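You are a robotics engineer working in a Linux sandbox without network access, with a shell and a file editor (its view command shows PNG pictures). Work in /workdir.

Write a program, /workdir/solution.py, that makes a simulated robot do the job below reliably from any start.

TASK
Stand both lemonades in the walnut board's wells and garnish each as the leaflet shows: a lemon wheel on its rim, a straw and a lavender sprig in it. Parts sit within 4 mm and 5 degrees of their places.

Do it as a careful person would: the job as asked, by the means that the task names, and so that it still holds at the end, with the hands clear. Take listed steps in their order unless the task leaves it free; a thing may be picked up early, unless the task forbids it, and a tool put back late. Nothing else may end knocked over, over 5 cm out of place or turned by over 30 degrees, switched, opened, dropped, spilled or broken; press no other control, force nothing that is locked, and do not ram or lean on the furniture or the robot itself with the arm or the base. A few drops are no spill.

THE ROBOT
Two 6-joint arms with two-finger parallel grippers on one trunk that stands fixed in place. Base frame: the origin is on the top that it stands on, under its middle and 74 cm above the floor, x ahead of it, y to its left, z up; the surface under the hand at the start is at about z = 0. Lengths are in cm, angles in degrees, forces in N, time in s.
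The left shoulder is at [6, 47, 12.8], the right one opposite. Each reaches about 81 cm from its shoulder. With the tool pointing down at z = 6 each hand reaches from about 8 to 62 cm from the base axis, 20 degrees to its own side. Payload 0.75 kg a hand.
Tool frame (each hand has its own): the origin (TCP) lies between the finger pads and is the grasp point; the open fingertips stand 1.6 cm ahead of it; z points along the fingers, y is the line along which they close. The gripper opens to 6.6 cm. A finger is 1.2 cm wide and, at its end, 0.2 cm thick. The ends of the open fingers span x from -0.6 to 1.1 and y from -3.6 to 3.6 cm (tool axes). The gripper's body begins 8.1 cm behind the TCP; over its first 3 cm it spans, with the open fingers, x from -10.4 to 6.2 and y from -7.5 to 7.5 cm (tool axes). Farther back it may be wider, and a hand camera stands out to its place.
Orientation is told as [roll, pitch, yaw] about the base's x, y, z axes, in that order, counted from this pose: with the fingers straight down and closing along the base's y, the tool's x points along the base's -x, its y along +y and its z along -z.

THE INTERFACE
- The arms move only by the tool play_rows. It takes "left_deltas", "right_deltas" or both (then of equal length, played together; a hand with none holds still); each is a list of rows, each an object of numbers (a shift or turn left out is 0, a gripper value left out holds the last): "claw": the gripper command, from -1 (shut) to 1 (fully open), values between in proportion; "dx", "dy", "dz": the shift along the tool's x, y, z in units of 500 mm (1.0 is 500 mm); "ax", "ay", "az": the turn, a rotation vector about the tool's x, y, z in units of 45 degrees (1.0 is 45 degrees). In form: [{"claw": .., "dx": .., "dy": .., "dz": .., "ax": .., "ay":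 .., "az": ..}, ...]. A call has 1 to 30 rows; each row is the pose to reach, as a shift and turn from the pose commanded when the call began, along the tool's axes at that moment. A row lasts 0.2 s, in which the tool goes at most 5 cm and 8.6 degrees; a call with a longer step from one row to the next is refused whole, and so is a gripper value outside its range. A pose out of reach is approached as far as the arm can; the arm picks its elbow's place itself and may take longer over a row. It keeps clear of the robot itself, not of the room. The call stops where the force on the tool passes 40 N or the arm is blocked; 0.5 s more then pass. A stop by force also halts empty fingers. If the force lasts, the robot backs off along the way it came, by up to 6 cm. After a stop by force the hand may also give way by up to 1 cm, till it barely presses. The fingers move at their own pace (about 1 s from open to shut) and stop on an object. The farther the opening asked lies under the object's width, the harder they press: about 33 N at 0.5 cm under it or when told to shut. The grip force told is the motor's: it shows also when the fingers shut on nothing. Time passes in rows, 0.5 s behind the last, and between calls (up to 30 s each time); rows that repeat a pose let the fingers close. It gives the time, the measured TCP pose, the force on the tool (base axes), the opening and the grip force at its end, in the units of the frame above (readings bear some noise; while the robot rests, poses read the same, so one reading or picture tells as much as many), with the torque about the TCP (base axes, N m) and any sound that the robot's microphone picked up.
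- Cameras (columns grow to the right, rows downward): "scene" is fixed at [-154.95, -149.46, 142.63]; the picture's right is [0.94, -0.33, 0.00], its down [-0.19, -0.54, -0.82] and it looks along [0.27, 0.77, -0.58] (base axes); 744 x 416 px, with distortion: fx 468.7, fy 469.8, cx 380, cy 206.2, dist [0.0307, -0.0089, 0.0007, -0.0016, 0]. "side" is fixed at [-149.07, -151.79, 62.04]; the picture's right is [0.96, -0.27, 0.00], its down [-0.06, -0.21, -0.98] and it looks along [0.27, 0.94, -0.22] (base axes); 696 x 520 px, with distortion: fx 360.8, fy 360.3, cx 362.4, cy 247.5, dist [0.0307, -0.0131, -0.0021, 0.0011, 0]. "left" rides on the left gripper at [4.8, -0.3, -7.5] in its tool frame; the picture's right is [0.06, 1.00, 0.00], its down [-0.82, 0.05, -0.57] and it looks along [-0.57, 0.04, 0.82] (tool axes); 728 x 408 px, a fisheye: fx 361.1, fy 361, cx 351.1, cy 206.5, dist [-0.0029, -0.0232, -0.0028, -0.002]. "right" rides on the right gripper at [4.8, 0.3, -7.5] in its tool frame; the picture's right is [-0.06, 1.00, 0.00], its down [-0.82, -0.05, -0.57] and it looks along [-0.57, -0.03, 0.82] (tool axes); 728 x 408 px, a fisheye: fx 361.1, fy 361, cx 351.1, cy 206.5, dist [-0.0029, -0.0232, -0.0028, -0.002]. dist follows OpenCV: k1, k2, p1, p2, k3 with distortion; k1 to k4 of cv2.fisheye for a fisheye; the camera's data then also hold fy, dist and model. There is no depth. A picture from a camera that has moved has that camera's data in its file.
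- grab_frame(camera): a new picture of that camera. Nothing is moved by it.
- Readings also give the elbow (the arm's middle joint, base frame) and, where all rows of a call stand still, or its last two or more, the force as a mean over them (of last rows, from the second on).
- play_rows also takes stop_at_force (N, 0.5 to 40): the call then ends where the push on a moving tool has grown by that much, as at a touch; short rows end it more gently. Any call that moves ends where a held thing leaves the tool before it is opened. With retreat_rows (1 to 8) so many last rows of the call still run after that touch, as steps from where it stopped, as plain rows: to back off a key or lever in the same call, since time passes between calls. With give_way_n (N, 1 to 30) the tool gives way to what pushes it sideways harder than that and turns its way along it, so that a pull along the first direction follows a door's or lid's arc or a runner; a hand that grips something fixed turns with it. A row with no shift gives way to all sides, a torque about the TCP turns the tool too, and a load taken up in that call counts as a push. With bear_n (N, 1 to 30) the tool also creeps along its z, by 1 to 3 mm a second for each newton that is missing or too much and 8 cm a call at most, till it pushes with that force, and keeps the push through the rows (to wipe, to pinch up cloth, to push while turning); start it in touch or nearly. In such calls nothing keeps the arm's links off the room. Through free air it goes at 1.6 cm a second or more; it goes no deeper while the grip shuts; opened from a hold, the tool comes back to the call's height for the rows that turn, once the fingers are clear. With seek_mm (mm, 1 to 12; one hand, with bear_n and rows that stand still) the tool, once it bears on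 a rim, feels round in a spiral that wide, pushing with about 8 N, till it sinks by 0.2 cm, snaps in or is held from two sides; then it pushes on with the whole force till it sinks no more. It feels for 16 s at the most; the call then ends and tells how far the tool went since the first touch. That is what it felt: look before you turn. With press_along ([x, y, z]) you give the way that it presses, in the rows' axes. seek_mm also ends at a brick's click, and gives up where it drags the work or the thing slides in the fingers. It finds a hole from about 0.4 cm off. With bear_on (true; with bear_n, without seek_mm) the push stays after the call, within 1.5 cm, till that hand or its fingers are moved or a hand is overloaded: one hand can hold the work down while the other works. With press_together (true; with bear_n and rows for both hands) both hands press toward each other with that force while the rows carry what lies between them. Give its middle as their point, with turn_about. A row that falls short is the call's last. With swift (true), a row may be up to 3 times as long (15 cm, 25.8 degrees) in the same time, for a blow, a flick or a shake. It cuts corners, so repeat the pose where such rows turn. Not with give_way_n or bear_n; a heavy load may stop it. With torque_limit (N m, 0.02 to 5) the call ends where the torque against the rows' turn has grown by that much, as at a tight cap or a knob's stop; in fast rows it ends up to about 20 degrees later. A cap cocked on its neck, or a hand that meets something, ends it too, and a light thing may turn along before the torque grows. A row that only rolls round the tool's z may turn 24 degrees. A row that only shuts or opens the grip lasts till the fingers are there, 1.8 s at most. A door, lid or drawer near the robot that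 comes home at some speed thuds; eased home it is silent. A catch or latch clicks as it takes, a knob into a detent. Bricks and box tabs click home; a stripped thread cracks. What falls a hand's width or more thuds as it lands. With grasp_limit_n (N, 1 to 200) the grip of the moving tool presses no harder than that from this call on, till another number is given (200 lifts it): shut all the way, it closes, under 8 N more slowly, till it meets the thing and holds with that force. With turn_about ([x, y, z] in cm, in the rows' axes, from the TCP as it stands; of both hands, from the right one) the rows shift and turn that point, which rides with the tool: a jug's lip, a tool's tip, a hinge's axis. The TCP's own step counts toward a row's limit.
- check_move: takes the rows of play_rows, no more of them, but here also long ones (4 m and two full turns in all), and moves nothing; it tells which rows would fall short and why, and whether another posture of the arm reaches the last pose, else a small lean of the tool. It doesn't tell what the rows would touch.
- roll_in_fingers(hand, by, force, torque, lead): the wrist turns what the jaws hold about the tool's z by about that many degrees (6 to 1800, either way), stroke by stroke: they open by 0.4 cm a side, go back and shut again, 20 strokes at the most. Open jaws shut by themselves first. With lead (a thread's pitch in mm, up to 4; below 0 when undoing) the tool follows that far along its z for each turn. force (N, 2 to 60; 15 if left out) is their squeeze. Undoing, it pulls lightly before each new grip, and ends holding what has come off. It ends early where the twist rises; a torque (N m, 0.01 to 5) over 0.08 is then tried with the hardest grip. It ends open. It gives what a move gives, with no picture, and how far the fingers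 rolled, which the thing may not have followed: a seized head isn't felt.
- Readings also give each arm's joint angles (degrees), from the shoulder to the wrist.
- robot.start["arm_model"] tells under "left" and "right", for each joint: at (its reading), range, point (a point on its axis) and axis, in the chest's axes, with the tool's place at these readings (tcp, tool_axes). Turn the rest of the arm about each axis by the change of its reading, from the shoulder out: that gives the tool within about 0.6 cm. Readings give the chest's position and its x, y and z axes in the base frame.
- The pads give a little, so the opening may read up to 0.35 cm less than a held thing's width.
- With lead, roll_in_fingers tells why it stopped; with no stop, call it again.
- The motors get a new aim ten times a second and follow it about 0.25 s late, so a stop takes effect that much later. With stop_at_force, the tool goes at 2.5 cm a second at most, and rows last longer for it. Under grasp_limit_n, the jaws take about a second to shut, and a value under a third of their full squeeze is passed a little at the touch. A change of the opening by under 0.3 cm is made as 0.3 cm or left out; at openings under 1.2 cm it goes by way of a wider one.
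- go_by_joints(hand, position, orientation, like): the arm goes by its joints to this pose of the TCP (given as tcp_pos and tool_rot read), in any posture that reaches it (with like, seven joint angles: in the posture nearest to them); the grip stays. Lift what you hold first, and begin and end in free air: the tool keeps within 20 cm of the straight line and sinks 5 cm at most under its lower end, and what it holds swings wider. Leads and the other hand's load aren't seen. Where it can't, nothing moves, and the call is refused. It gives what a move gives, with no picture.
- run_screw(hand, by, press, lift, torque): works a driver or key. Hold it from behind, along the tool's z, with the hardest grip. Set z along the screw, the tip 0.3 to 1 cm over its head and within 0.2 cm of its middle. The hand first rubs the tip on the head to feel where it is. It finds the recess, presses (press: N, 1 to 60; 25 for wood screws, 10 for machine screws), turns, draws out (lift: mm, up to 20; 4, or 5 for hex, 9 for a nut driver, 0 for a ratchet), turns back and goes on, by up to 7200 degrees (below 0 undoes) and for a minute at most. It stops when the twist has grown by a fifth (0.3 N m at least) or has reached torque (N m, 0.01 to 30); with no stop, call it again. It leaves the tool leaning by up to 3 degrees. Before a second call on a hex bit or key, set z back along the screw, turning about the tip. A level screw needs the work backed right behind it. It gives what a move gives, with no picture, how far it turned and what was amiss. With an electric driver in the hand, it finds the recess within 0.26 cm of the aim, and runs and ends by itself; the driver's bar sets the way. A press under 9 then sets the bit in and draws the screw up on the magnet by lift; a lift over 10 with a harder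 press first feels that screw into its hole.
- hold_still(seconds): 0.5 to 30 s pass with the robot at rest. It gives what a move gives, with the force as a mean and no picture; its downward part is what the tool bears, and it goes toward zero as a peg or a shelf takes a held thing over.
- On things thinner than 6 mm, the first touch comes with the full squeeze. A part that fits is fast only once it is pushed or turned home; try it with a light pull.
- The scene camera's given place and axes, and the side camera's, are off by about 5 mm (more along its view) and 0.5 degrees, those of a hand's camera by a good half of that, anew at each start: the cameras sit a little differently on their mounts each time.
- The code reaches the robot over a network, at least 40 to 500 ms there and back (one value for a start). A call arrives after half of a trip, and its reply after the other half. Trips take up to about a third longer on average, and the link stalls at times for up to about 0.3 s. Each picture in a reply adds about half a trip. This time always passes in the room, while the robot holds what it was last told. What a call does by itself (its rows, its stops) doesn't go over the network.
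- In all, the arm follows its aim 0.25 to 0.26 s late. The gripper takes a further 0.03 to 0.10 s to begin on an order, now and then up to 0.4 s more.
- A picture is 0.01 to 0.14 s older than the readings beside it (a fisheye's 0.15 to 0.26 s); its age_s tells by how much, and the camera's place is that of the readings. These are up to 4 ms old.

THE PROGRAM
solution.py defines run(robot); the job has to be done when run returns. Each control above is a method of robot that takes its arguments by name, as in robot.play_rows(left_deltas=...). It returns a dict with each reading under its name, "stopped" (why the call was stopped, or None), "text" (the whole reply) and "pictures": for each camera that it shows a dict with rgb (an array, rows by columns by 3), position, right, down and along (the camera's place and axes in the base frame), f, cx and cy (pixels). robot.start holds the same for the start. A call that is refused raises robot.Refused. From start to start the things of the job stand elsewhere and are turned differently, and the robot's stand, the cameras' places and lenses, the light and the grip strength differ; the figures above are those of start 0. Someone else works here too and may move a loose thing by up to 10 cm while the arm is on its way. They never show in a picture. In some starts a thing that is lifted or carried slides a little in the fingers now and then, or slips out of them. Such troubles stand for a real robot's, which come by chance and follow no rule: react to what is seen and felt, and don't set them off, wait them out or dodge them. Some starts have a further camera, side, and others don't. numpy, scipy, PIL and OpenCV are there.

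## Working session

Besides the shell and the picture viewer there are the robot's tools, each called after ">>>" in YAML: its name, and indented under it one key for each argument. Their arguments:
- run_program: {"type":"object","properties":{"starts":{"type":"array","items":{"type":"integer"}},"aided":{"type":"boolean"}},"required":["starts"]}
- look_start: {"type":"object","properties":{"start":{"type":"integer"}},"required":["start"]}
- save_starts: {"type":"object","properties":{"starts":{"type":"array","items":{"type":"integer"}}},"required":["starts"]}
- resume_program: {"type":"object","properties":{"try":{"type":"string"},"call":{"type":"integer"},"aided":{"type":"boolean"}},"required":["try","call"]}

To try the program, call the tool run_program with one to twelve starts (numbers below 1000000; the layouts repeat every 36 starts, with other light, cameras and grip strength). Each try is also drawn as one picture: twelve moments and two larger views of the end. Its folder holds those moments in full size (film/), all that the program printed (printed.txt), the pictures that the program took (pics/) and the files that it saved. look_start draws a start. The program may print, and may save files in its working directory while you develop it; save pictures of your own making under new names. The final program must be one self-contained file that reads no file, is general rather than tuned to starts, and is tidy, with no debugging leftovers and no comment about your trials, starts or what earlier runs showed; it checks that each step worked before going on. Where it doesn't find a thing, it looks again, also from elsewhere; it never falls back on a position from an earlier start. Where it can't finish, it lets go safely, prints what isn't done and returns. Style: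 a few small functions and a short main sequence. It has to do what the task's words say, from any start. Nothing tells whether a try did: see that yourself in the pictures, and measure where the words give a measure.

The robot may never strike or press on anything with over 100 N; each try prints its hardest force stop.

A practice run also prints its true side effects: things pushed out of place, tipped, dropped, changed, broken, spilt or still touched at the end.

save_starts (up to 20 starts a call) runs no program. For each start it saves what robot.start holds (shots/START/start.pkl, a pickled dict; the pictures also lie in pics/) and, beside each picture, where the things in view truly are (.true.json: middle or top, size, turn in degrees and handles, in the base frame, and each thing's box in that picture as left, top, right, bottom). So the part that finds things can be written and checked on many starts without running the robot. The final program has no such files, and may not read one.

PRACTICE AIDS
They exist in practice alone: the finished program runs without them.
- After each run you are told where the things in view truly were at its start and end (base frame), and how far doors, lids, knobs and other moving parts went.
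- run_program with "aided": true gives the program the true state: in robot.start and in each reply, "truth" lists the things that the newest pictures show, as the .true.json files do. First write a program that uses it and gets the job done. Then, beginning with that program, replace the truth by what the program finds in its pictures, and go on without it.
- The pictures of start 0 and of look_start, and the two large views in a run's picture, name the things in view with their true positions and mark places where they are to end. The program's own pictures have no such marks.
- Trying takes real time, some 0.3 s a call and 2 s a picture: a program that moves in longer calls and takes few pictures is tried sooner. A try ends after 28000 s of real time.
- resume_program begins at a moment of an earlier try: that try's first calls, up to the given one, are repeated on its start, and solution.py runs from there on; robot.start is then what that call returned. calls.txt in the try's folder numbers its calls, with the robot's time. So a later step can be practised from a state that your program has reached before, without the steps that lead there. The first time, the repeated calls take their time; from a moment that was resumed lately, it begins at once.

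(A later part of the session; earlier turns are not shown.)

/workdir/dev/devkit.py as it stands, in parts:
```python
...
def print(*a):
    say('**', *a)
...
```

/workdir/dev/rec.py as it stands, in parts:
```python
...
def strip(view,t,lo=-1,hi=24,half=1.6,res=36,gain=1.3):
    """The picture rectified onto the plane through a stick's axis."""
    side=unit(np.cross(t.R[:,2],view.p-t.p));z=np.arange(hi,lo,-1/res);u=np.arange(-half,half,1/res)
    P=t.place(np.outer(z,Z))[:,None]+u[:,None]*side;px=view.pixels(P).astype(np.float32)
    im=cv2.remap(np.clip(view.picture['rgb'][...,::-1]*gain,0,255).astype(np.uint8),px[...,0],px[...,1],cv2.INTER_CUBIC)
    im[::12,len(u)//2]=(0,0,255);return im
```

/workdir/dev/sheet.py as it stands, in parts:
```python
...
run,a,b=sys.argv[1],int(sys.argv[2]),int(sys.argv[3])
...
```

>>> run_program:
  starts: [57,58,59,60,61,63,64,65,69,38,47,71]

```text
start 57: the program ran to its end; ended at 1565 s after 969 calls; force stops 0; side effects: none; picture: runs/085_start57/film.png
truly, at the start (base frame, cm): walnut serving board middle [16.9, -0.9, 0.9], turned -92.0 degrees; slim lemonade glass middle [12.9, 20.5, 7.5], turned -100.0 degrees; slit lemon wheel middle [8.0, -19.1, 3.2], turned 3.0 degrees; copper straw middle [23.2, -21.1, 10.6], turned -61.0 degrees; cut lavender sprig middle [25.5, 18.8, 11.2], turned -83.0 degrees; slim lemonade glass middle [16.8, 32.0, 7.5], turned -82.0 degrees; slit lemon wheel middle [8.3, -24.7, 3.2], turned 3.0 degrees; copper straw middle [26.0, -25.9, 10.6], turned -61.0 degrees; cut lavender sprig middle [29.7, 28.5, 11.2], turned -58.0 degrees; leaflet middle [50.7, 6.3, 13.3], turned -89.0 degrees; white bud vase middle [24.5, 21.2, 3.5], turned -82.0 degrees; bamboo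 straw holder middle [24.6, -23.5, 2.5], turned -61.0 degrees; white bud vase middle [27.5, 29.9, 3.5], turned -56.0 degrees; steel garnish dish middle [11.5, -21.8, 1.8], turned -87.0 degrees
truly, at the end (base frame, cm): walnut serving board middle [16.9, -0.9, 0.9], turned -92.0 degrees; slim lemonade glass middle [16.7, -7.0, 8.3], turned -98.0 degrees; slit lemon wheel middle [17.3, 7.8, 15.4], turned 89.0 degrees; copper straw middle [17.4, -6.3, 12.0], turned -43.0 degrees; cut lavender sprig middle [16.2, 4.6, 13.5], turned -14.0 degrees; slim lemonade glass middle [17.1, 5.2, 8.3], turned -63.0 degrees; slit lemon wheel middle [16.6, -9.7, 15.4], turned 88.0 degrees; copper straw middle [17.5, 4.6, 12.0], turned -29.0 degrees; cut lavender sprig middle [16.1, -6.5, 13.5], turned -47.0 degrees; white bud vase middle [27.5, 29.9, 3.5], turned -56.0 degrees; bamboo straw holder middle [24.6, -23.5, 2.5], turned -61.0 degrees; white bud vase middle [24.5, 21.1, 3.5], turned -82.0 degrees; steel garnish dish middle [11.5, -21.8, 1.8], turned -87.0 degrees

start 58: the program ran to its end; ended at 2500 s after 1544 calls; force stops 0; side effects: gn straw2 on the floor; spilled 201 ml or g; something was spilt; picture: runs/085_start58/film.png
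truly, at the start (base frame, cm): walnut serving board middle [18.5, -0.9, 0.9], turned -109.0 degrees; slim lemonade glass middle [12.6, 22.7, 7.5], turned -106.0 degrees; slit lemon wheel middle [6.4, -20.8, 3.2], turned -15.0 degrees; copper straw middle [22.6, -24.2, 10.6], turned -100.0 degrees; cut lavender sprig middle [27.7, 19.5, 11.2], turned -91.0 degrees; slim lemonade glass middle [14.9, 33.0, 7.5], turned -61.0 degrees; slit lemon wheel middle [5.0, -26.3, 3.2], turned -15.0 degrees; copper straw middle [21.7, -29.8, 10.6], turned -100.0 degrees; cut lavender sprig middle [28.0, 29.3, 11.2], turned -72.0 degrees; white bud vase middle [27.1, 22.0, 3.5], turned -90.0 degrees; leaflet middle [46.1, -3.4, 13.3], turned -88.0 degrees; bamboo straw holder middle [22.1, -27.0, 2.5], turned -100.0 degrees; white bud vase middle [26.2, 31.1, 3.5], turned -70.0 degrees; steel garnish dish middle [8.9, -24.4, 1.8], turned -105.0 degrees
truly, at the end (base frame, cm): walnut serving board middle [18.5, -0.9, 0.9], turned -109.0 degrees; slim lemonade glass middle [18.3, -0.8, 6.4], turned -84.0 degrees; slit lemon wheel middle [17.1, -12.4, 1.9], turned -106.0 degrees; copper straw middle [22.5, -24.2, 10.6], turned -99.0 degrees; cut lavender sprig middle [29.9, 30.5, 11.2], turned -81.0 degrees; slim lemonade glass middle [23.1, 11.9, 4.6], turned -15.0 degrees; slit lemon wheel middle [25.9, 19.6, 2.5], turned -110.0 degrees; copper straw middle [-0.1, -19.3, -73.6], turned -100.0 degrees; cut lavender sprig middle [28.8, 31.6, 11.1], turned -73.0 degrees; white bud vase middle [26.1, 31.4, 3.5], turned -69.0 degrees; bamboo straw holder middle [22.1, -27.0, 2.5], turned -100.0 degrees; white bud vase middle [30.6, 28.0, 3.5], turned -91.0 degrees; steel garnish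 dish middle [8.9, -24.4, 1.8], turned -105.0 degrees
een at its place
the lemon wheel is not clearly seen at its place
the straw is not where it was
the straw is not where it was
the board is not where it was
the straw is not clearly seen at its place
the board is not where it was
the board is not where it was
the board is not where it was
the straw is not clearly seen at its place
the board is not where it was
the board is not where it was
the right arm has no clear way to where it is needed
the right arm has no clear way to where it is needed
the right arm has no clear way to where it is needed
the right arm has no clear way to where it is needed
the right arm has no clear way to where it is needed
the right arm has no clear way to where it is needed
the right arm has no clear way to where it is needed
the right arm has no clear way to where it is needed
the left arm has no clear way to where it is needed
the left arm has no clear way to where it is needed
the left arm has no clear way to where it is needed
the left arm has no clear way to where it is needed
the left arm has no clear way to where it is needed
the left arm has no clear way to where it is needed
the left arm has no clear way to where it is needed
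the left arm has no clear way to where it is needed
the left arm has no clear way to where it is needed
the left arm has no clear way to where it is needed
the left arm has no clear way to where it is needed
the left arm has no clear way to where it is needed
the left arm has no clear way to where it is needed
the lavender sprig is not where it was
the left arm has no clear way to where it is needed
the left arm has no clear way to where it is needed
the left arm has no clear way to where it is needed
the left arm has no clear way to where it is needed
the lemon wheel is not clearly seen at its place
the lemon wheel is not clearly seen at its place
the lemon wheel is not clearly seen at its place
the lemon wheel is not clearly seen at its place
the lemon wheel is not clearly seen at its place
the lemon wheel is not clearly seen at its place
the board is not where it was
the lemon wheel is not clearly seen at its place
the lemon wheel is not clearly seen at its place
Not done: the left lemon wheel is not seen in its place.
Not done: the right lemon wheel is not seen in its place.
Not done: the left straw is not seen in its place.
Not done: the right straw is not seen in its place.
Not done: the right lavender sprig is not seen in its place.
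Not done: the left lavender sprig is not seen in its place.

start 59: the program ran to its end; ended at 2218 s after 1127 calls; force stops 0; side effects: none; picture: runs/085_start59/film.png
truly, at the start (base frame, cm): walnut serving board middle [20.3, -1.4, 0.9], turned -102.0 degrees; slim lemonade glass middle [17.9, 19.5, 7.5], turned -60.0 degrees; slit lemon wheel middle [1.3, -21.0, 3.2], turned 3.0 degrees; copper straw middle [24.2, -25.6, 10.6], turned -114.0 degrees; cut lavender sprig middle [29.1, 18.9, 11.2], turned -97.0 degrees; slim lemonade glass middle [6.4, 31.7, 7.5], turned -87.0 degrees; slit lemon wheel middle [1.6, -26.6, 3.2], turned 3.0 degrees; copper straw middle [22.0, -30.7, 10.6], turned -114.0 degrees; cut lavender sprig middle [28.5, 34.3, 11.2], turned -98.0 degrees; leaflet middle [44.7, -6.1, 13.3], turned -89.0 degrees; white bud vase middle [28.8, 21.4, 3.5], turned -96.0 degrees; white bud vase middle [27.7, 36.8, 3.5], turned -96.0 degrees; bamboo straw holder middle [23.1, -28.1, 2.5], turned -114.0 degrees; steel garnish dish middle [4.8, -23.6, 1.8], turned -87.0 degrees
truly, at the end (base frame, cm): walnut serving board middle [20.3, -1.4, 0.9], turned -102.0 degrees; slim lemonade glass middle [19.2, -7.4, 8.3], turned -74.0 degrees; slit lemon wheel middle [18.6, -10.1, 15.4], turned -100.0 degrees; copper straw middle [20.2, -7.0, 12.0], turned -100.0 degrees; cut lavender sprig middle [18.7, -6.9, 13.5], turned -161.0 degrees; slim lemonade glass middle [21.6, 4.2, 8.3], turned -175.0 degrees; slit lemon wheel middle [22.1, 6.8, 15.4], turned -103.0 degrees; copper straw middle [22.0, 3.6, 12.0], turned -56.0 degrees; cut lavender sprig middle [20.6, 3.9, 13.5], turned -30.0 degrees; white bud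 vase middle [27.7, 36.8, 3.5], turned -96.0 degrees; bamboo straw holder middle [23.1, -28.1, 2.5], turned -114.0 degrees; white bud vase middle [28.8, 21.4, 3.5], turned -96.0 degrees; steel garnish dish middle [4.8, -23.6, 1.8], turned -87.0 degrees
the right lavender sprig is not in its place

start 60: the program ran to its end; ended at 1593 s after 924 calls; force stops 0; side effects: none; picture: runs/085_start60/film.png
truly, at the start (base frame, cm): walnut serving board middle [17.8, -1.1, 0.9], turned -86.0 degrees; slim lemonade glass middle [3.7, 14.7, 7.5], turned -57.0 degrees; slit lemon wheel middle [13.9, -24.9, 3.2], turned -31.0 degrees; copper straw middle [33.4, -20.4, 10.6], turned -127.0 degrees; cut lavender sprig middle [25.9, 17.0, 11.2], turned -53.0 degrees; slim lemonade glass middle [6.0, 29.0, 7.5], turned -125.0 degrees; slit lemon wheel middle [11.0, -29.7, 3.2], turned -31.0 degrees; copper straw middle [30.0, -24.8, 10.6], turned -127.0 degrees; cut lavender sprig middle [18.1, 34.4, 11.2], turned -79.0 degrees; leaflet middle [42.8, 7.7, 13.3], turned -93.0 degrees; bamboo straw holder middle [31.7, -22.6, 2.5], turned -127.0 degrees; white bud vase middle [23.9, 18.6, 3.5], turned -52.0 degrees; steel garnish dish middle [15.4, -29.0, 1.8], turned -121.0 degrees; white bud vase middle [16.6, 36.5, 3.5], turned -77.0 degrees
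truly, at the end (base frame, cm): walnut serving board middle [17.8, -1.1, 0.9], turned -86.0 degrees; slim lemonade glass middle [18.3, -7.2, 8.3], turned -55.0 degrees; slit lemon wheel middle [17.3, 7.5, 15.4], turned -86.0 degrees; copper straw middle [18.7, -6.4, 12.0], turned -110.0 degrees; cut lavender sprig middle [17.5, -6.6, 13.5], turned -32.0 degrees; slim lemonade glass middle [17.3, 4.7, 8.3], turned -70.0 degrees; slit lemon wheel middle [18.5, -9.8, 15.4], turned 94.0 degrees; copper straw middle [18.1, 4.2, 12.0], turned -82.0 degrees; cut lavender sprig middle [16.6, 4.1, 13.5], turned -23.0 degrees; white bud vase middle [16.6, 36.5, 3.5], turned -77.0 degrees; steel garnish dish middle [15.4, -29.1, 1.8], turned -121.0 degrees; bamboo straw holder middle [31.7, -22.6, 2.5], turned -127.0 degrees; white bud vase middle [23.8, 18.5, 3.5], turned -50.0 degrees

start 61: the program ran to its end; ended at 2532 s after 1267 calls; force stops 0; side effects: none; picture: runs/085_start61/film.png
truly, at the start (base frame, cm): walnut serving board middle [23.2, 1.2, 0.9], turned -93.0 degrees; slim lemonade glass middle [0.1, 14.6, 7.5], turned -88.0 degrees; slit lemon wheel middle [3.0, -20.6, 3.2], turned -19.0 degrees; copper straw middle [26.2, -19.6, 10.6], turned -63.0 degrees; cut lavender sprig middle [18.8, 24.7, 11.2], turned -109.0 degrees; slim lemonade glass middle [15.2, 35.7, 7.5], turned -110.0 degrees; slit lemon wheel middle [1.2, -25.9, 3.2], turned -19.0 degrees; copper straw middle [28.8, -24.5, 10.6], turned -63.0 degrees; cut lavender sprig middle [30.2, 24.9, 11.2], turned -77.0 degrees; white bud vase middle [28.6, 26.9, 3.5], turned -75.0 degrees; leaflet middle [48.7, 2.5, 13.3], turned -100.0 degrees; white bud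 vase middle [19.0, 27.3, 3.5], turned -108.0 degrees; bamboo straw holder middle [27.5, -22.1, 2.5], turned -63.0 degrees
truly, at the end (base frame, cm): walnut serving board middle [23.2, 1.2, 0.9], turned -93.0 degrees; slim lemonade glass middle [23.0, -4.9, 8.3], turned -51.0 degrees; slit lemon wheel middle [23.1, -7.6, 15.4], turned -91.0 degrees; copper straw middle [23.7, -4.4, 12.0], turned -51.0 degrees; cut lavender sprig middle [23.0, 6.8, 13.5], turned -70.0 degrees; slim lemonade glass middle [23.6, 7.2, 8.3], turned 22.0 degrees; slit lemon wheel middle [23.6, 10.0, 15.4], turned -95.0 degrees; copper straw middle [24.3, 6.5, 12.0], turned -89.0 degrees; cut lavender sprig middle [22.4, -4.6, 13.5], turned -12.0 degrees; white bud vase middle [19.0, 27.3, 3.5], turned -108.0 degrees; white bud vase middle [28.6, 26.9, 3.5], turned -75.0 degrees; bamboo straw holder middle [27.5, -22.0, 2.5], turned -63.0 degrees; steel garnish dish middle [5.3, -24.4, 1.8], turned -109.0 degrees
the lemon wheel did not go into its place
the left straw is not in its place
the right lavender sprig is not in its place

start 63: the program ran to its end; ended at 1432 s after 711 calls; force stops 0; side effects: spilled 178 ml or g; something was spilt; picture: runs/085_start63/film.png
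truly, at the start (base frame, cm): walnut serving board middle [15.2, -5.1, 0.9], turned -95.0 degrees; slim lemonade glass middle [12.6, 14.1, 7.5], turned -126.0 degrees; slit lemon wheel middle [9.3, -22.7, 3.2], turned -29.0 degrees; copper straw middle [22.9, -29.8, 10.6], turned -71.0 degrees; cut lavender sprig middle [22.7, 14.5, 11.2], turned -91.0 degrees; slim lemonade glass middle [5.9, 29.9, 7.5], turned -77.0 degrees; slit lemon wheel middle [6.6, -27.6, 3.2], turned -29.0 degrees; copper straw middle [24.8, -35.1, 10.6], turned -71.0 degrees; cut lavender sprig middle [23.5, 28.1, 11.2], turned -81.0 degrees; leaflet middle [41.4, -2.6, 13.3], turned -85.0 degrees; white bud vase middle [22.1, 17.0, 3.5], turned -90.0 degrees; bamboo straw holder middle [23.8, -32.5, 2.5], turned -71.0 degrees; white bud vase middle [22.1, 30.3, 3.5], turned -79.0 degrees; steel garnish dish middle [10.8, -26.8, 1.8], turned -119.0 degrees
truly, at the end (base frame, cm): walnut serving board middle [15.2, -5.1, 0.9], turned -95.0 degrees; slim lemonade glass middle [14.6, 17.2, 2.7], turned 175.0 degrees; slit lemon wheel middle [14.2, -13.7, 15.4], turned -95.0 degrees; copper straw middle [22.9, -29.8, 10.6], turned -71.0 degrees; cut lavender sprig middle [22.4, 14.4, 11.2], turned -90.0 degrees; slim lemonade glass middle [14.5, -11.1, 8.3], turned -138.0 degrees; slit lemon wheel middle [6.6, -27.6, 3.2], turned -29.0 degrees; copper straw middle [15.4, -10.4, 12.0], turned -61.0 degrees; cut lavender sprig middle [14.0, -10.3, 13.5], turned -58.0 degrees; bamboo straw holder middle [23.9, -32.5, 2.5], turned -71.0 degrees; white bud vase middle [22.1, 30.3, 3.5], turned -79.0 degrees; steel garnish dish middle [10.8, -26.8, 1.8], turned -119.0 degrees; white bud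 vase middle [22.1, 17.0, 3.5], turned -90.0 degrees
the glass has slipped out of the fingers
the glass is not clearly seen at its place
the glass is not clearly seen at its place
the glass is not clearly seen at its place
the glass is not where it was
the glass is not clearly seen at its place
the glass is not clearly seen at its place
the glass is not clearly seen at its place
the glass is not clearly seen at its place
Not done: the left glass is not seen in its place.
Not done: the left lemon wheel is not seen in its place.
Not done: the left straw is not seen in its place.
Not done: the left lavender sprig is not seen in its place.

start 64: the program ran to its end; ended at 1919 s after 1099 calls; force stops 0; side effects: none; picture: runs/085_start64/film.png
truly, at the start (base frame, cm): walnut serving board middle [16.6, 2.9, 0.9], turned -92.0 degrees; slim lemonade glass middle [6.5, 21.7, 7.5], turned -120.0 degrees; slit lemon wheel middle [13.0, -20.7, 3.2], turned 4.0 degrees; copper straw middle [28.1, -9.8, 10.6], turned -75.0 degrees; cut lavender sprig middle [28.8, 9.2, 11.2], turned -103.0 degrees; slim lemonade glass middle [17.5, 30.7, 7.5], turned -118.0 degrees; slit lemon wheel middle [13.4, -26.3, 3.2], turned 4.0 degrees; copper straw middle [29.6, -15.2, 10.6], turned -75.0 degrees; cut lavender sprig middle [27.7, 22.3, 11.2], turned -118.0 degrees; leaflet middle [47.0, -9.5, 13.3], turned -92.0 degrees; bamboo straw holder middle [28.8, -12.5, 2.5], turned -75.0 degrees; white bud vase middle [28.7, 11.8, 3.5], turned -102.0 degrees; white bud vase middle [27.9, 24.9, 3.5], turned -116.0 degrees; steel garnish dish middle [16.5, -23.3, 1.8], turned -86.0 degrees
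truly, at the end (base frame, cm): walnut serving board middle [16.6, 2.9, 0.9], turned -92.0 degrees; slim lemonade glass middle [16.3, -3.2, 8.3], turned -107.0 degrees; slit lemon wheel middle [16.2, -5.9, 15.4], turned 87.0 degrees; copper straw middle [17.0, -2.5, 12.0], turned -54.0 degrees; cut lavender sprig middle [16.3, 8.3, 13.5], turned -3.0 degrees; slim lemonade glass middle [17.0, 8.8, 8.3], turned -127.0 degrees; slit lemon wheel middle [17.1, 11.6, 15.4], turned 88.0 degrees; copper straw middle [17.5, 8.1, 12.0], turned -22.0 degrees; cut lavender sprig middle [15.9, -2.7, 13.5], turned -43.0 degrees; white bud vase middle [27.9, 24.9, 3.5], turned -116.0 degrees; steel garnish dish middle [16.5, -23.3, 1.8], turned -86.0 degrees; bamboo straw holder middle [28.8, -12.5, 2.5], turned -75.0 degrees; white bud vase middle [28.7, 11.8, 3.5], turned -102.0 degrees
the glass has slipped out of the fingers
the left straw is not in its place

start 65: the program ran to its end; ended at 1931 s after 1208 calls; force stops 0; side effects: none; picture: runs/085_start65/film.png
truly, at the start (base frame, cm): walnut serving board middle [17.0, 2.3, 0.9], turned -82.0 degrees; slim lemonade glass middle [3.5, 20.2, 7.5], turned -90.0 degrees; slit lemon wheel middle [4.8, -17.2, 3.2], turned 9.0 degrees; copper straw middle [32.6, -18.7, 10.6], turned -75.0 degrees; cut lavender sprig middle [27.6, 17.8, 11.2], turned -95.0 degrees; slim lemonade glass middle [15.5, 23.1, 7.5], turned -111.0 degrees; slit lemon wheel middle [5.7, -22.7, 3.2], turned 9.0 degrees; copper straw middle [34.0, -24.1, 10.6], turned -75.0 degrees; cut lavender sprig middle [15.5, 32.4, 11.2], turned -56.0 degrees; leaflet middle [42.3, 9.3, 13.3], turned -92.0 degrees; white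 bud vase middle [27.2, 20.3, 3.5], turned -94.0 degrees; bamboo straw holder middle [33.3, -21.4, 2.5], turned -75.0 degrees; white bud vase middle [13.3, 33.8, 3.5], turned -54.0 degrees; steel garnish dish middle [8.6, -19.4, 1.8], turned -81.0 degrees
truly, at the end (base frame, cm): walnut serving board middle [17.0, 2.3, 0.9], turned -82.0 degrees; slim lemonade glass middle [17.8, -3.8, 8.3], turned -77.0 degrees; slit lemon wheel middle [18.0, -6.5, 15.4], turned -76.0 degrees; copper straw middle [18.2, -3.0, 12.0], turned -85.0 degrees; cut lavender sprig middle [15.8, 7.6, 13.5], turned 6.0 degrees; slim lemonade glass middle [16.2, 8.2, 8.3], turned -166.0 degrees; slit lemon wheel middle [15.8, 10.8, 15.4], turned -82.0 degrees; copper straw middle [17.0, 7.8, 12.0], turned -42.0 degrees; cut lavender sprig middle [17.0, -3.4, 13.5], turned -44.0 degrees; white bud vase middle [13.3, 33.8, 3.5], turned -54.0 degrees; white bud vase middle [27.2, 20.3, 3.5], turned -94.0 degrees; bamboo straw holder middle [33.3, -21.4, 2.5], turned -75.0 degrees; steel garnish dish middle [8.6, -19.4, 1.8], turned -81.0 degrees; leaflet middle [42.3, 9.3, 13.3], turned -92.0 degrees
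the right straw is not in its place
the right lavender sprig is not in its place
the right straw is not in its place

start 69: the program ran to its end; ended at 2023 s after 1125 calls; force stops 0; side effects: none; picture: runs/085_start69/film.png
truly, at the start (base frame, cm): walnut serving board middle [19.0, 2.9, 0.9], turned -93.0 degrees; slim lemonade glass middle [1.0, 12.4, 7.5], turned -109.0 degrees; slit lemon wheel middle [10.8, -16.3, 3.2], turned -38.0 degrees; copper straw middle [30.3, -23.1, 10.6], turned -91.0 degrees; cut lavender sprig middle [17.4, 24.2, 11.2], turned -56.0 degrees; slim lemonade glass middle [1.7, 26.6, 7.5], turned -113.0 degrees; slit lemon wheel middle [7.3, -20.6, 3.2], turned -38.0 degrees; copper straw middle [30.1, -28.7, 10.6], turned -91.0 degrees; cut lavender sprig middle [31.1, 21.9, 11.2], turned -62.0 degrees; white bud vase middle [29.0, 23.4, 3.5], turned -60.0 degrees; leaflet middle [48.7, 3.1, 13.3], turned -86.0 degrees; white bud vase middle [15.5, 25.8, 3.5], turned -55.0 degrees; bamboo straw holder middle [30.2, -25.9, 2.5], turned -91.0 degrees; steel garnish dish middle [11.6, -20.5, 1.8], turned -128.0 degrees
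truly, at the end (base frame, cm): walnut serving board middle [19.0, 2.9, 0.9], turned -93.0 degrees; slim lemonade glass middle [18.9, -3.1, 8.3], turned -62.0 degrees; slit lemon wheel middle [19.5, 11.5, 15.4], turned -93.0 degrees; copper straw middle [19.5, -2.6, 12.0], turned -64.0 degrees; cut lavender sprig middle [18.2, -2.6, 13.5], turned -15.0 degrees; slim lemonade glass middle [19.3, 8.8, 8.3], turned -77.0 degrees; slit lemon wheel middle [18.8, -5.7, 15.4], turned -93.0 degrees; copper straw middle [20.0, 8.1, 12.0], turned -62.0 degrees; cut lavender sprig middle [18.7, 8.3, 13.5], turned -24.0 degrees; white bud vase middle [15.5, 25.8, 3.5], turned -55.0 degrees; bamboo straw holder middle [30.2, -25.9, 2.5], turned -91.0 degrees; white bud vase middle [29.0, 23.4, 3.5], turned -60.0 degrees; steel garnish dish middle [11.6, -20.5, 1.8], turned -128.0 degrees
the lemon wheel did not go into its place
the left straw is not in its place

start 38: the program ran to its end; ended at 1812 s after 1006 calls; force stops 0; side effects: none; picture: runs/085_start38/film.png
truly, at the start (base frame, cm): walnut serving board middle [16.9, -1.2, 0.9], turned -86.0 degrees; slim lemonade glass middle [19.1, 17.2, 7.5], turned -116.0 degrees; slit lemon wheel middle [1.1, -21.5, 3.2], turned -11.0 degrees; copper straw middle [24.9, -24.1, 10.6], turned -126.0 degrees; cut lavender sprig middle [29.7, 17.0, 11.2], turned -103.0 degrees; slim lemonade glass middle [6.0, 29.1, 7.5], turned -68.0 degrees; slit lemon wheel middle [0.0, -27.0, 3.2], turned -11.0 degrees; copper straw middle [21.7, -28.6, 10.6], turned -126.0 degrees; cut lavender sprig middle [24.7, 32.6, 11.2], turned -111.0 degrees; leaflet middle [48.7, 3.1, 13.3], turned -99.0 degrees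; white bud vase middle [29.6, 19.5, 3.5], turned -102.0 degrees; bamboo straw holder middle [23.3, -26.3, 2.5], turned -126.0 degrees; white bud vase middle [24.5, 35.1, 3.5], turned -109.0 degrees; steel garnish dish middle [3.9, -24.9, 1.8], turned -101.0 degrees
truly, at the end (base frame, cm): walnut serving board middle [16.9, -1.2, 0.9], turned -86.0 degrees; slim lemonade glass middle [17.4, -7.3, 8.3], turned -139.0 degrees; slit lemon wheel middle [17.6, -9.9, 15.4], turned -86.0 degrees; copper straw middle [18.1, -6.6, 12.0], turned -107.0 degrees; cut lavender sprig middle [16.5, -6.5, 13.5], turned -102.0 degrees; slim lemonade glass middle [16.5, 4.6, 8.3], turned -84.0 degrees; slit lemon wheel middle [16.4, 7.3, 15.4], turned -87.0 degrees; copper straw middle [17.2, 4.0, 12.0], turned -110.0 degrees; cut lavender sprig middle [15.6, 4.1, 13.5], turned -34.0 degrees; white bud vase middle [24.5, 35.1, 3.5], turned -109.0 degrees; bamboo straw holder middle [23.3, -26.3, 2.5], turned -126.0 degrees; white bud vase middle [29.6, 19.5, 3.5], turned -102.0 degrees; steel garnish dish middle [3.9, -24.9, 1.8], turned -101.0 degrees
the glass has slipped out of the fingers

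start 47: the program ran to its end; ended at 1886 s after 968 calls; force stops 0; side effects: none; picture: runs/085_start47/film.png
truly, at the start (base frame, cm): walnut serving board middle [19.7, 0.0, 0.9], turned -94.0 degrees; slim lemonade glass middle [11.9, 25.0, 7.5], turned -88.0 degrees; slit lemon wheel middle [0.8, -17.5, 3.2], turned 22.0 degrees; copper straw middle [25.4, -19.2, 10.6], turned -61.0 degrees; cut lavender sprig middle [31.0, 16.6, 11.2], turned -86.0 degrees; slim lemonade glass middle [0.8, 26.1, 7.5], turned -109.0 degrees; slit lemon wheel middle [2.9, -22.7, 3.2], turned 22.0 degrees; copper straw middle [28.1, -24.2, 10.6], turned -61.0 degrees; cut lavender sprig middle [20.4, 29.9, 11.2], turned -103.0 degrees; white bud vase middle [30.2, 19.0, 3.5], turned -85.0 degrees; leaflet middle [47.7, -5.3, 13.3], turned -93.0 degrees; bamboo straw holder middle [26.7, -21.7, 2.5], turned -61.0 degrees; white bud vase middle [19.9, 32.4, 3.5], turned -101.0 degrees; steel garnish dish middle [5.0, -18.9, 1.8], turned -68.0 degrees
truly, at the end (base frame, cm): walnut serving board middle [19.7, 0.0, 0.9], turned -94.0 degrees; slim lemonade glass middle [20.3, 5.9, 8.3], turned -81.0 degrees; slit lemon wheel middle [20.6, 8.6, 15.4], turned 87.0 degrees; copper straw middle [19.7, -5.5, 12.0], turned -43.0 degrees; cut lavender sprig middle [18.4, -5.5, 13.5], turned -25.0 degrees; slim lemonade glass middle [19.2, -6.2, 8.3], turned -91.0 degrees; slit lemon wheel middle [19.1, -8.9, 15.4], turned 86.0 degrees; copper straw middle [20.7, 5.3, 12.0], turned -32.0 degrees; cut lavender sprig middle [19.4, 5.4, 13.5], turned -23.0 degrees; white bud vase middle [19.9, 32.4, 3.5], turned -101.0 degrees; bamboo straw holder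 middle [26.7, -21.7, 2.5], turned -61.0 degrees; white bud vase middle [30.2, 19.0, 3.5], turned -85.0 degrees; steel garnish dish middle [5.0, -18.9, 1.8], turned -68.0 degrees

start 71: the program ran to its end; ended at 1653 s after 972 calls; force stops 0; side effects: none; picture: runs/085_start71/film.png
truly, at the start (base frame, cm): walnut serving board middle [15.5, 0.1, 0.9], turned -86.0 degrees; slim lemonade glass middle [5.6, 19.6, 7.5], turned -129.0 degrees; slit lemon wheel middle [16.1, -24.6, 3.2], turned -27.0 degrees; copper straw middle [32.3, -7.6, 10.6], turned -89.0 degrees; cut lavender sprig middle [28.5, 7.0, 11.2], turned -108.0 degrees; slim lemonade glass middle [8.7, 31.9, 7.5], turned -87.0 degrees; slit lemon wheel middle [13.6, -29.6, 3.2], turned -27.0 degrees; copper straw middle [32.5, -13.2, 10.6], turned -89.0 degrees; cut lavender sprig middle [19.3, 19.8, 11.2], turned -130.0 degrees; white bud vase middle [28.7, 9.6, 3.5], turned -107.0 degrees; leaflet middle [48.2, 0.8, 13.3], turned -86.0 degrees; bamboo straw holder middle [32.4, -10.4, 2.5], turned -89.0 degrees; white bud vase middle [19.9, 22.3, 3.5], turned -128.0 degrees; steel garnish dish middle [17.9, -28.6, 1.8], turned -117.0 degrees
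truly, at the end (base frame, cm): walnut serving board middle [15.5, 0.1, 0.9], turned -86.0 degrees; slim lemonade glass middle [16.0, -6.0, 8.3], turned -124.0 degrees; slit lemon wheel middle [15.0, 8.7, 15.4], turned -87.0 degrees; copper straw middle [16.8, -5.2, 12.0], turned -62.0 degrees; cut lavender sprig middle [15.5, -5.4, 13.5], turned -25.0 degrees; slim lemonade glass middle [15.2, 6.0, 8.3], turned 102.0 degrees; slit lemon wheel middle [16.2, -8.6, 15.4], turned -86.0 degrees; copper straw middle [15.8, 5.4, 12.0], turned -41.0 degrees; cut lavender sprig middle [14.6, 5.6, 13.5], turned -101.0 degrees; steel garnish dish middle [18.0, -28.6, 1.8], turned -116.0 degrees; white bud vase middle [19.9, 22.3, 3.5], turned -128.0 degrees; white bud vase middle [28.7, 9.6, 3.5], turned -107.0 degrees; bamboo straw holder middle [32.4, -10.4, 2.5], turned -89.0 degrees
```

```bash
cd /workdir && cat > dev/tol.py <<'E'
"""usage: tol.py < lines 'start: bx by byaw | glass x y, wheel x y yaw, straw x y, sprig x y z | (same for other well)'"""
import sys, numpy as np
for line in sys.stdin:
    if not line.strip(): continue
    name, rest = line.split(':'); b, *wells = [np.array(p.replace(',', ' ').split(), float) for p in rest.split('|')]
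    a = np.radians(b[2]); ax = np.array([np.cos(a), np.sin(a)]); out = []
    for w in wells:
        g = w[:2]; o = ax * np.sign((g - b[:2]) @ ax); back = np.array([-ax[1], ax[0]]); back *= np.sign(back[0]); c = b[:2] + 6 * o
        d = lambda p, u, v, base: np.linalg.norm(p - base - u * o - v * back)
        out.append('gl %.2f wh %.2f/%.2f %+d st %.2f/%.2f sp %.2f/%.2f z%.1f' % (d(g, 0, 0, c), d(w[2:4], 2.8, 0, g), d(w[2:4], 2.8, 0, c), (w[4] - b[2] + 90) % 180 - 90,
            d(w[5:7], -.6, .7, g), d(w[5:7], -.6, .7, c), d(w[7:9], -.6, -.7, g), d(w[7:9], -.6, -.7, c), w[9]))
    print(name, ' || '.join(out))
E
python3 dev/tol.py <<'E'
57: 16.9 -0.9 -92 | 16.7 -7.0, 16.6 -9.7 88, 17.4 -6.3, 16.1 -6.5 13.5 | 17.1 5.2, 17.3 7.8 89, 17.5 4.6, 16.2 4.6 13.5
59: 20.3 -1.4 -102 | 19.2 -7.4, 18.6 -10.1 -100, 20.2 -7.0, 18.7 -6.9 13.5 | 21.6 4.2, 22.1 6.8 -103, 22.0 3.6, 20.6 3.9 13.5
60: 17.8 -1.1 -86 | 18.3 -7.2, 18.5 -9.8 94, 18.7 -6.4, 17.5 -6.6 13.5 | 17.3 4.7, 17.3 7.5 -86, 18.1 4.2, 16.6 4.1 13.5
61: 23.2 1.2 -93 | 23.0 -4.9, 23.1 -7.6 -91, 23.7 -4.4, 22.4 -4.6 13.5 | 23.6 7.2, 23.6 10.0 -95, 24.3 6.5, 23.0 6.8 13.5
64: 16.6 2.9 -92 | 16.3 -3.2, 16.2 -5.9 87, 17.0 -2.5, 15.9 -2.7 13.5 | 17.0 8.8, 17.1 11.6 88, 17.5 8.1, 16.3 8.3 13.5
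65: 17.0 2.3 -82 | 17.8 -3.8, 18.0 -6.5 -76, 18.2 -3.0, 17.0 -3.4 13.5 | 16.2 8.2, 15.8 10.8 -82, 17.0 7.8, 15.8 7.6 13.5
69: 19.0 2.9 -93 | 18.9 -3.1, 18.8 -5.7 -93, 19.5 -2.6, 18.2 -2.6 13.5 | 19.3 8.8, 19.5 11.5 -93, 20.0 8.1, 18.7 8.3 13.5
38: 16.9 -1.2 -86 | 17.4 -7.3, 17.6 -9.9 -86, 18.1 -6.6, 16.5 -6.5 13.5 | 16.5 4.6, 16.4 7.3 -87, 17.2 4.0, 15.6 4.1 13.5
47: 19.7 0.0 -94 | 19.2 -6.2, 19.1 -8.9 86, 19.7 -5.5, 18.4 -5.5 13.5 | 20.3 5.9, 20.6 8.6 87, 20.7 5.3, 19.4 5.4 13.5
71: 15.5 0.1 -86 | 16.0 -6.0, 16.2 -8.6 -86, 16.8 -5.2, 15.5 -5.4 13.5 | 15.2 6.0, 15.0 8.7 -87, 15.8 5.4, 14.6 5.6 13.5
E
head -30 runs/085_start58/printed.txt; ls runs/085_start58 runs/085_start58/pics | head -20; cat dev/sheet.py dev/grips.py
```

```text
57 gl 0.10 wh 0.10/0.01 +0 st 0.13/0.02 sp 0.15/0.24 z13.5 || gl 0.10 wh 0.22/0.13 +1 st 0.28/0.32 sp 0.18/0.20 z13.5
59 gl 0.20 wh 0.04/0.16 +2 st 0.19/0.38 sp 0.24/0.42 z13.5 || gl 0.27 wh 0.16/0.41 -1 st 0.21/0.17 sp 0.24/0.19 z13.5
60 gl 0.14 wh 0.19/0.12 +0 st 0.30/0.18 sp 0.08/0.07 z13.5 || gl 0.20 wh 0.20/0.21 +0 st 0.08/0.14 sp 0.06/0.19 z13.5
61 gl 0.16 wh 0.26/0.36 +2 st 0.07/0.19 sp 0.34/0.48 z13.5 || gl 0.09 wh 0.15/0.06 -2 st 0.07/0.13 sp 0.21/0.28 z13.5
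64 gl 0.14 wh 0.10/0.09 -1 st 0.13/0.11 sp 0.31/0.30 z13.5 || gl 0.21 wh 0.00/0.21 +0 st 0.19/0.17 sp 0.08/0.21 z13.5
65 gl 0.16 wh 0.20/0.24 +6 st 0.24/0.25 sp 0.10/0.26 z13.5 || gl 0.05 wh 0.17/0.22 +0 st 0.10/0.08 sp 0.23/0.25 z13.5
69 gl 0.21 wh 0.20/0.32 +0 st 0.14/0.11 sp 0.14/0.23 z13.5 || gl 0.09 wh 0.11/0.19 +0 st 0.07/0.16 sp 0.14/0.12 z13.5
38 gl 0.14 wh 0.19/0.12 +0 st 0.07/0.14 sp 0.30/0.16 z13.5 || gl 0.19 wh 0.13/0.30 -1 st 0.06/0.24 sp 0.28/0.23 z13.5
47 gl 0.23 wh 0.13/0.12 +0 st 0.28/0.33 sp 0.15/0.28 z13.5 || gl 0.20 wh 0.14/0.34 +1 st 0.26/0.08 sp 0.17/0.04 z13.5
71 gl 0.14 wh 0.19/0.12 +0 st 0.21/0.23 sp 0.25/0.33 z13.5 || gl 0.15 wh 0.09/0.21 -1 st 0.15/0.14 sp 0.25/0.24 z13.5
the lemon wheel is not clearly seen at its place
the lemon wheel is not clearly seen at its place
the lemon wheel is not clearly seen at its place
the lemon wheel is not clearly seen at its place
the lemon wheel is not clearly seen at its place
the lemon wheel is not clearly seen at its place
the lemon wheel is not clearly seen at its place
the lemon wheel is not clearly seen at its place
the lemon wheel is not clearly seen at its place
the straw is not where it was
the straw is not where it was
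the board is not where it was
the straw is not clearly seen at its place
the board is not where it was
the board is not where it was
the board is not where it was
the straw is not clearly seen at its place
the board is not where it was
the board is not where it was
the right arm has no clear way to where it is needed
the right arm has no clear way to where it is needed
the right arm has no clear way to where it is needed
the right arm has no clear way to where it is needed
the right arm has no clear way to where it is needed
the right arm has no clear way to where it is needed
the right arm has no clear way to where it is needed
the right arm has no clear way to where it is needed
the left arm has no clear way to where it is needed
the left arm has no clear way to where it is needed
the left arm has no clear way to where it is needed
runs/085_start58:
calls.txt
film
film.png
pics
printed.txt
solution.py

runs/085_start58/pics:
000_left.json
000_left.png
000_right.json
000_right.png
000_scene.json
000_scene.png
000_side.json
000_side.png
012_left.json
012_left.png
017_left.json
import cv2,numpy as np,glob,sys
run,a,b=sys.argv[1],int(sys.argv[2]),int(sys.argv[3])
hand=sys.argv[4] if len(sys.argv)>4 else ''
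fs=sorted((f for f in glob.glob(f'/workdir/runs/{run}/pics/*{hand}.png') if a<=int(f.split('/')[-1].split('_')[0])<=b),key=lambda f:int(f.split('/')[-1].split('_')[0]))
ims=[]
for f in fs:
    im=cv2.resize(cv2.imread(f),(728,408))[::-1,::-1].copy()
    im=cv2.resize(im[60:,130:620],None,fx=0.8,fy=0.8,interpolation=cv2.INTER_AREA)
    cv2.putText(im,f.split('/')[-1][:-4],(4,16),0,0.55,(0,255,255),2); ims.append(im)
n=4;ims+=[0*ims[0]]*(-len(ims)%n)
cv2.imwrite('/tmp/v.png',np.vstack([np.hstack(ims[i:i+n]) for i in range(0,len(ims),n)]));print(len(fs))
import sys,glob
run=sys.argv[1]
calls=[l.split() for l in open(f'/workdir/runs/{run}/calls.txt') if l.split() and l.split()[0].isdigit()]
pics=sorted((f.split('/')[-1][:-4] for f in glob.glob(f'/workdir/runs/{run}/pics/*.png') if not f.split('/')[-1].startswith('000')),key=lambda f:int(f.split('_')[0]))
k=0;out=[];t0=0
for c in calls:
    n,t,name=int(c[0]),float(c[1]),c[3]
    if name=='grab_frame':
        out.append(f'[{n}:{pics[k] if k<len(pics) else "?"}]');k+=1
    elif name=='play_rows': out.append(f'p{t-t0:.1f}')
    elif name=='check_move': out.append('c')
    t0=t
    if n<int(sys.argv[2]): out=[]
print(k,len(pics));print(' '.join(out))
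```

View /workdir/runs/085_start58/film.png

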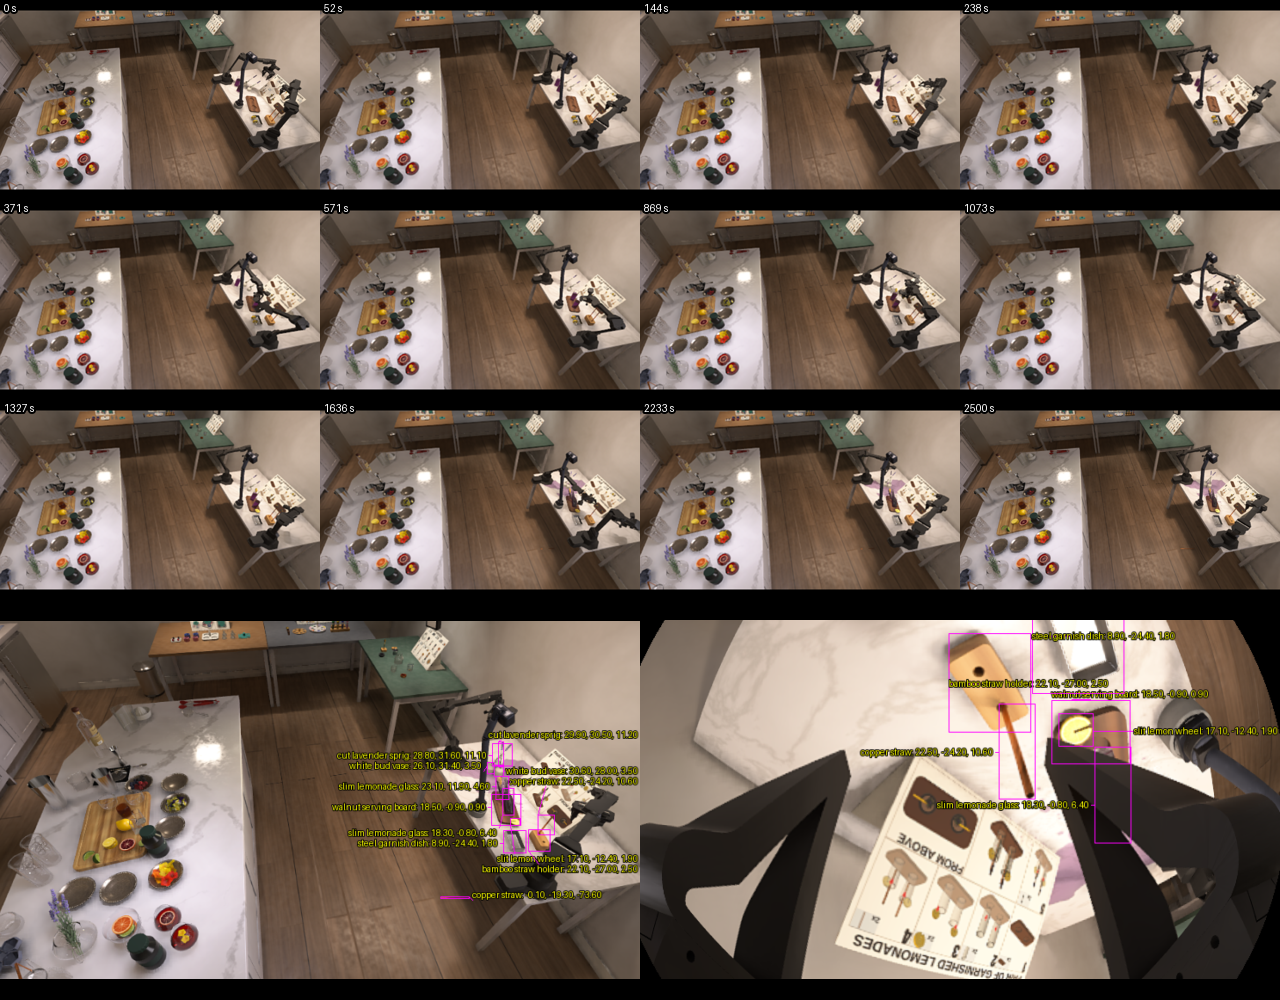

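```bash
cd /workdir && python3 dev/grips.py 085_start58 280 | cut -c1-6000
```

```text
339 339
p1.5 p1.4 c p2.5 [285:326_right] [287:328_left] c p6.0 [291:332_right] [293:334_left] p2.0 p1.5 p1.8 c p2.1 [300:342_right] [302:344_left] c p4.8 [306:348_right] [308:350_left] p4.3 p3.1 p1.4 c p2.5 [315:358_left] c p2.8 [319:362_left] c p4.4 [323:366_left] [325:368_right] c p3.9 p3.8 p1.7 c p4.2 p4.2 [334:378_right] c p3.7 [338:382_right] p2.0 c p5.2 [343:387_right] p2.2 [346:390_right] p1.8 [349:393_right] p1.5 p3.7 p2.6 c p4.0 p3.8 p1.3 c p3.3 [360:405_left] [362:407_right] c p5.0 p5.0 [367:412_left] [369:415_right] p1.5 p1.3 p1.4 p1.3 p1.2 p1.3 p1.2 c p1.3 [380:426_left] [382:428_right] c p5.6 p5.6 [387:433_left] [389:435_right] p1.5 p1.3 p1.2 p1.3 p1.4 p2.2 p1.7 p1.3 p1.4 c p1.2 [402:449_left] [404:451_right] c p4.4 p4.5 [409:456_left] [411:458_right] p5.2 p3.1 p1.8 c p1.2 [418:466_left] c p4.2 [422:470_left] c p4.1 p3.8 [427:475_left] [429:477_right] c p4.4 p1.6 c p5.1 [436:484_right] c p4.4 [440:489_right] p3.7 c p4.2 [445:494_right] p2.2 [448:497_right] p1.9 [451:500_right] p1.6 p1.3 p3.6 p2.6 c p6.2 p1.2 c p4.4 [462:512_left] [464:514_right] c p4.8 [468:518_left] [470:520_right] p1.5 p1.3 p1.2 p1.2 p1.5 c p1.3 [479:529_left] [481:531_right] c p4.7 [485:535_left] [487:537_right] p1.6 p2.2 p1.3 p1.8 c p1.9 [495:545_left] [497:548_right] c p6.0 [501:552_left] [503:554_right] p3.2 c p4.3 p4.0 c p1.3 p1.2 p1.2 c p4.4 [515:566_left] [517:568_right] c p4.7 [521:572_left] [523:574_right] p1.8 p1.2 p1.3 p1.4 c p2.0 [531:583_left] [533:585_right] c p5.2 [537:589_left] [539:591_right] p2.2 c p5.6 c p1.3 p1.2 p1.3 p1.2 c p3.8 [551:603_left] [553:605_right] c p6.2 [557:610_left] [559:612_right] p1.6 p1.2 p1.5 c p1.3 [566:619_left] [568:621_right] c p5.2 [572:625_left] [574:627_right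] p2.0 c p4.4 c p1.3 p1.3 c p3.9 [584:637_left] [586:639_right] c p5.3 [590:643_left] [592:645_right] p1.8 c p4.2 p4.0 c p1.2 p1.3 c p4.2 [603:657_left] [605:659_right] c p6.3 [609:663_left] [611:665_right] p1.5 p1.2 p1.5 c p2.0 [618:672_left] [620:674_right] c p4.3 [624:678_left] [626:680_right] p2.0 c p3.8 c p1.2 p1.2 p1.3 c p3.7 [637:692_left] [639:694_right] c p4.1 [643:698_left] [645:700_right] p1.6 p1.3 p1.2 p1.2 p1.3 p1.4 p1.3 c p4.0 p3.9 [657:712_left] [659:714_right] c p5.8 [663:718_left] [665:720_right] p1.7 p1.3 p2.2 p1.3 p2.0 c p1.4 [674:730_left] [676:732_right] c p4.0 p3.9 [681:737_left] [683:739_right] p4.9 p3.1 p1.8 c p2.0 [690:746_right] c p4.8 [694:750_right] c p5.4 [698:754_right] [700:756_left] c p2.8 [704:760_right] c p3.9 [708:764_right] c p5.4 [712:769_right] [714:771_left] c p3.8 [718:775_left] c p4.8 [722:779_left] c p6.0 p5.9 [727:784_left] [729:786_right] c p4.5 p4.2 [734:791_left] c p4.4 [738:795_left] c p5.2 p5.1 [743:801_left] [745:803_right] c p4.4 p4.5 p1.6 c p6.1 [753:811_right] c p5.5 [757:815_right] p3.6 c p4.5 p4.2 [763:821_right] p2.2 [766:824_right] p1.6 p2.0 c p1.6 c p5.4 [774:832_right] c p5.7 [778:837_right] c p3.6 [782:841_right] c p3.0 [786:845_right] p2.7 c p3.4 [791:850_right] c p4.3 [795:854_right] p3.6 c p2.2 [800:859_right] p1.6 p1.2 c p1.6 c p2.6 [808:867_right] c p2.8 [812:871_right] c p2.1 [816:875_right] c p3.0 [820:879_right] p2.5 c p3.0 [825:884_right] c p3.5 [829:888_right] p3.8 c p2.7 [834:894_right] p2.2 [837:897_right] p1.8 [840:900_right] p1.7 p2.8 p3.2 c p6.1 p1.8 c p4.2 [850:910_left] [852:912_right] c p5.1 p5.0 [857:917_left] [859:919_right] c p4.8 p4.9 p4.8 [865:925_left] [867:927_right] c c c p6.0 p6.0 [874:935_left] [876:937_right] c p4.9 p4.8 [881:942_left] [883:944_right] c p6.3 [887:948_left] [889:950_right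] c p3.8 p3.8 p3.6 p2.3 p1.2 p5.6 p3.1 [899:960_right] p4.8 p3.1 p1.8 c p3.8 p3.9 [907:969_left] c p5.0 p5.1 [912:974_left] c p5.4 p5.4 [917:979_left] [919:981_right] c p1.4 c p5.5 [925:987_right] c p3.3 [929:991_right] c p4.6 [933:995_right] c p2.2 [937:999_right] c p5.3 p5.0 [942:1004_left] c p6.4 p6.3 [947:1010_left] c p2.0 [951:1014_left] [953:1016_right] c p3.5 [957:1020_right] c p5.5 [961:1024_right] c p6.3 [965:1028_right] [967:1030_left] c p2.2 c p6.4 [973:1036_right] c p2.5 [977:1040_right] c p3.6 [981:1044_right] c p2.3 [985:1048_right] c p2.3 [989:1052_right] c p4.5 p4.2 [994:1057_right] c p2.6 [998:1061_right] [1000:1063_left] c p2.1 c p5.3 p5.0 [1007:1071_right] c p3.2 [1011:1075_right] c p2.3 [1015:1079_right] c p3.1 [1019:1083_right] c p3.4 [1023:1087_right] c p3.8 [1027:1091_right] c p4.8 [1031:1095_right] [1033:1097_left] c p2.2 c p4.8 p4.7 [1040:1104_right] c p2.1 [1044:1108_right] c p2.3 [1048:1112_right] c p2.5 [1052:1116_right] c p5.9 [1056:1120_right] c p4.6 [1060:1125_right] c p2.6 [1064:1129_right] [1066:1131_left] c p2.6 [1070:1135_left] c p5.8 p5.9 [1075:1140_left] c p5.7 p5.4 [1080:1145_left] [1082:1147_right] c p2.2 c p4.4 [1088:1153_right] c p2.0 [1092:1157_right] c p2.0 [1096:1161_right] c p2.6 [1100:1165_right] c p5.2 p1.6 c p2.9 [1107:1172_right] c p4.6 [1111:1176_right] p2.2 c p3.2 [1116:1182_right] p2.2 [1119:1185_right] p1.8 [1122:1188_right] p1.7 p1.3 p1.2 p1.2 p2.9 p3.2 c p4.4 p4.4 p1.8 c p6.0 [1136:1202_left] [1138:1204_right] c p4.0 p4.2 [1143:1209_left] [1145:1211_right] c p5.0 p4.9 [1150:1216_left] [1152:1218_right] c p2.4 [1156:1222_left] [1158:1224_right] c p5.6 p5.6 [1163:1230_left] [1165:1232_right] c p5.0 p5.1 [1170:1237_left] [1172:1239_right] p6.7 c p2.0 c p4.3 p4.0 [1180:1247_left] c p6.4 c p4.5 p4.4 p1.3 p4.5 p4.0 p3.2 p1.9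 c p2.4 p1.5 c p2.3 [1197:1264_left] c p5.6 [1201:1268_left] p2.0 p1.9 c p2.9 [1207:1274_left] c p4.3 [1211:1278_left] p2.0 p1.9 c p2.2 [1217:1285_left] c p4.0 [1221:1289_left] p2.1 p1.9 c p1.3 [1227:1295_left] c p4.4 [1231:1299_left] p2.0 p1.9 c p2.0 [1237:1305_left] c p4.3 [1241:1309_left] p2.0 p1.9 c p1.3 [1247:1315_left] c p4.4 [1251:1319_left] p2.0 p2.3 c p1.3 [1257:1325_left] c p5.2 [1261:1329_left] p2.1 p1.9 c p1.2 [1267:1335_left] c p4.6 [1271:1339_left] p2.0 p2.0 c p1.3 [1277:1345_left] c p5.0 [1281:1349_left] p1.9 p2.0 c p1.3 [1287:1355_left] c p4.4 [1291:1359_left] p2.0 p1.9 c p2.3 [1297:1366_left] c p4.0 [1301:1370_left] p2.0 p1.9 c p1.2 [1307:1376_left] c p4.6 [131
```

```bash
cd /workdir && python3 dev/sheet.py 085_start58 484 575
```

```text
21
```

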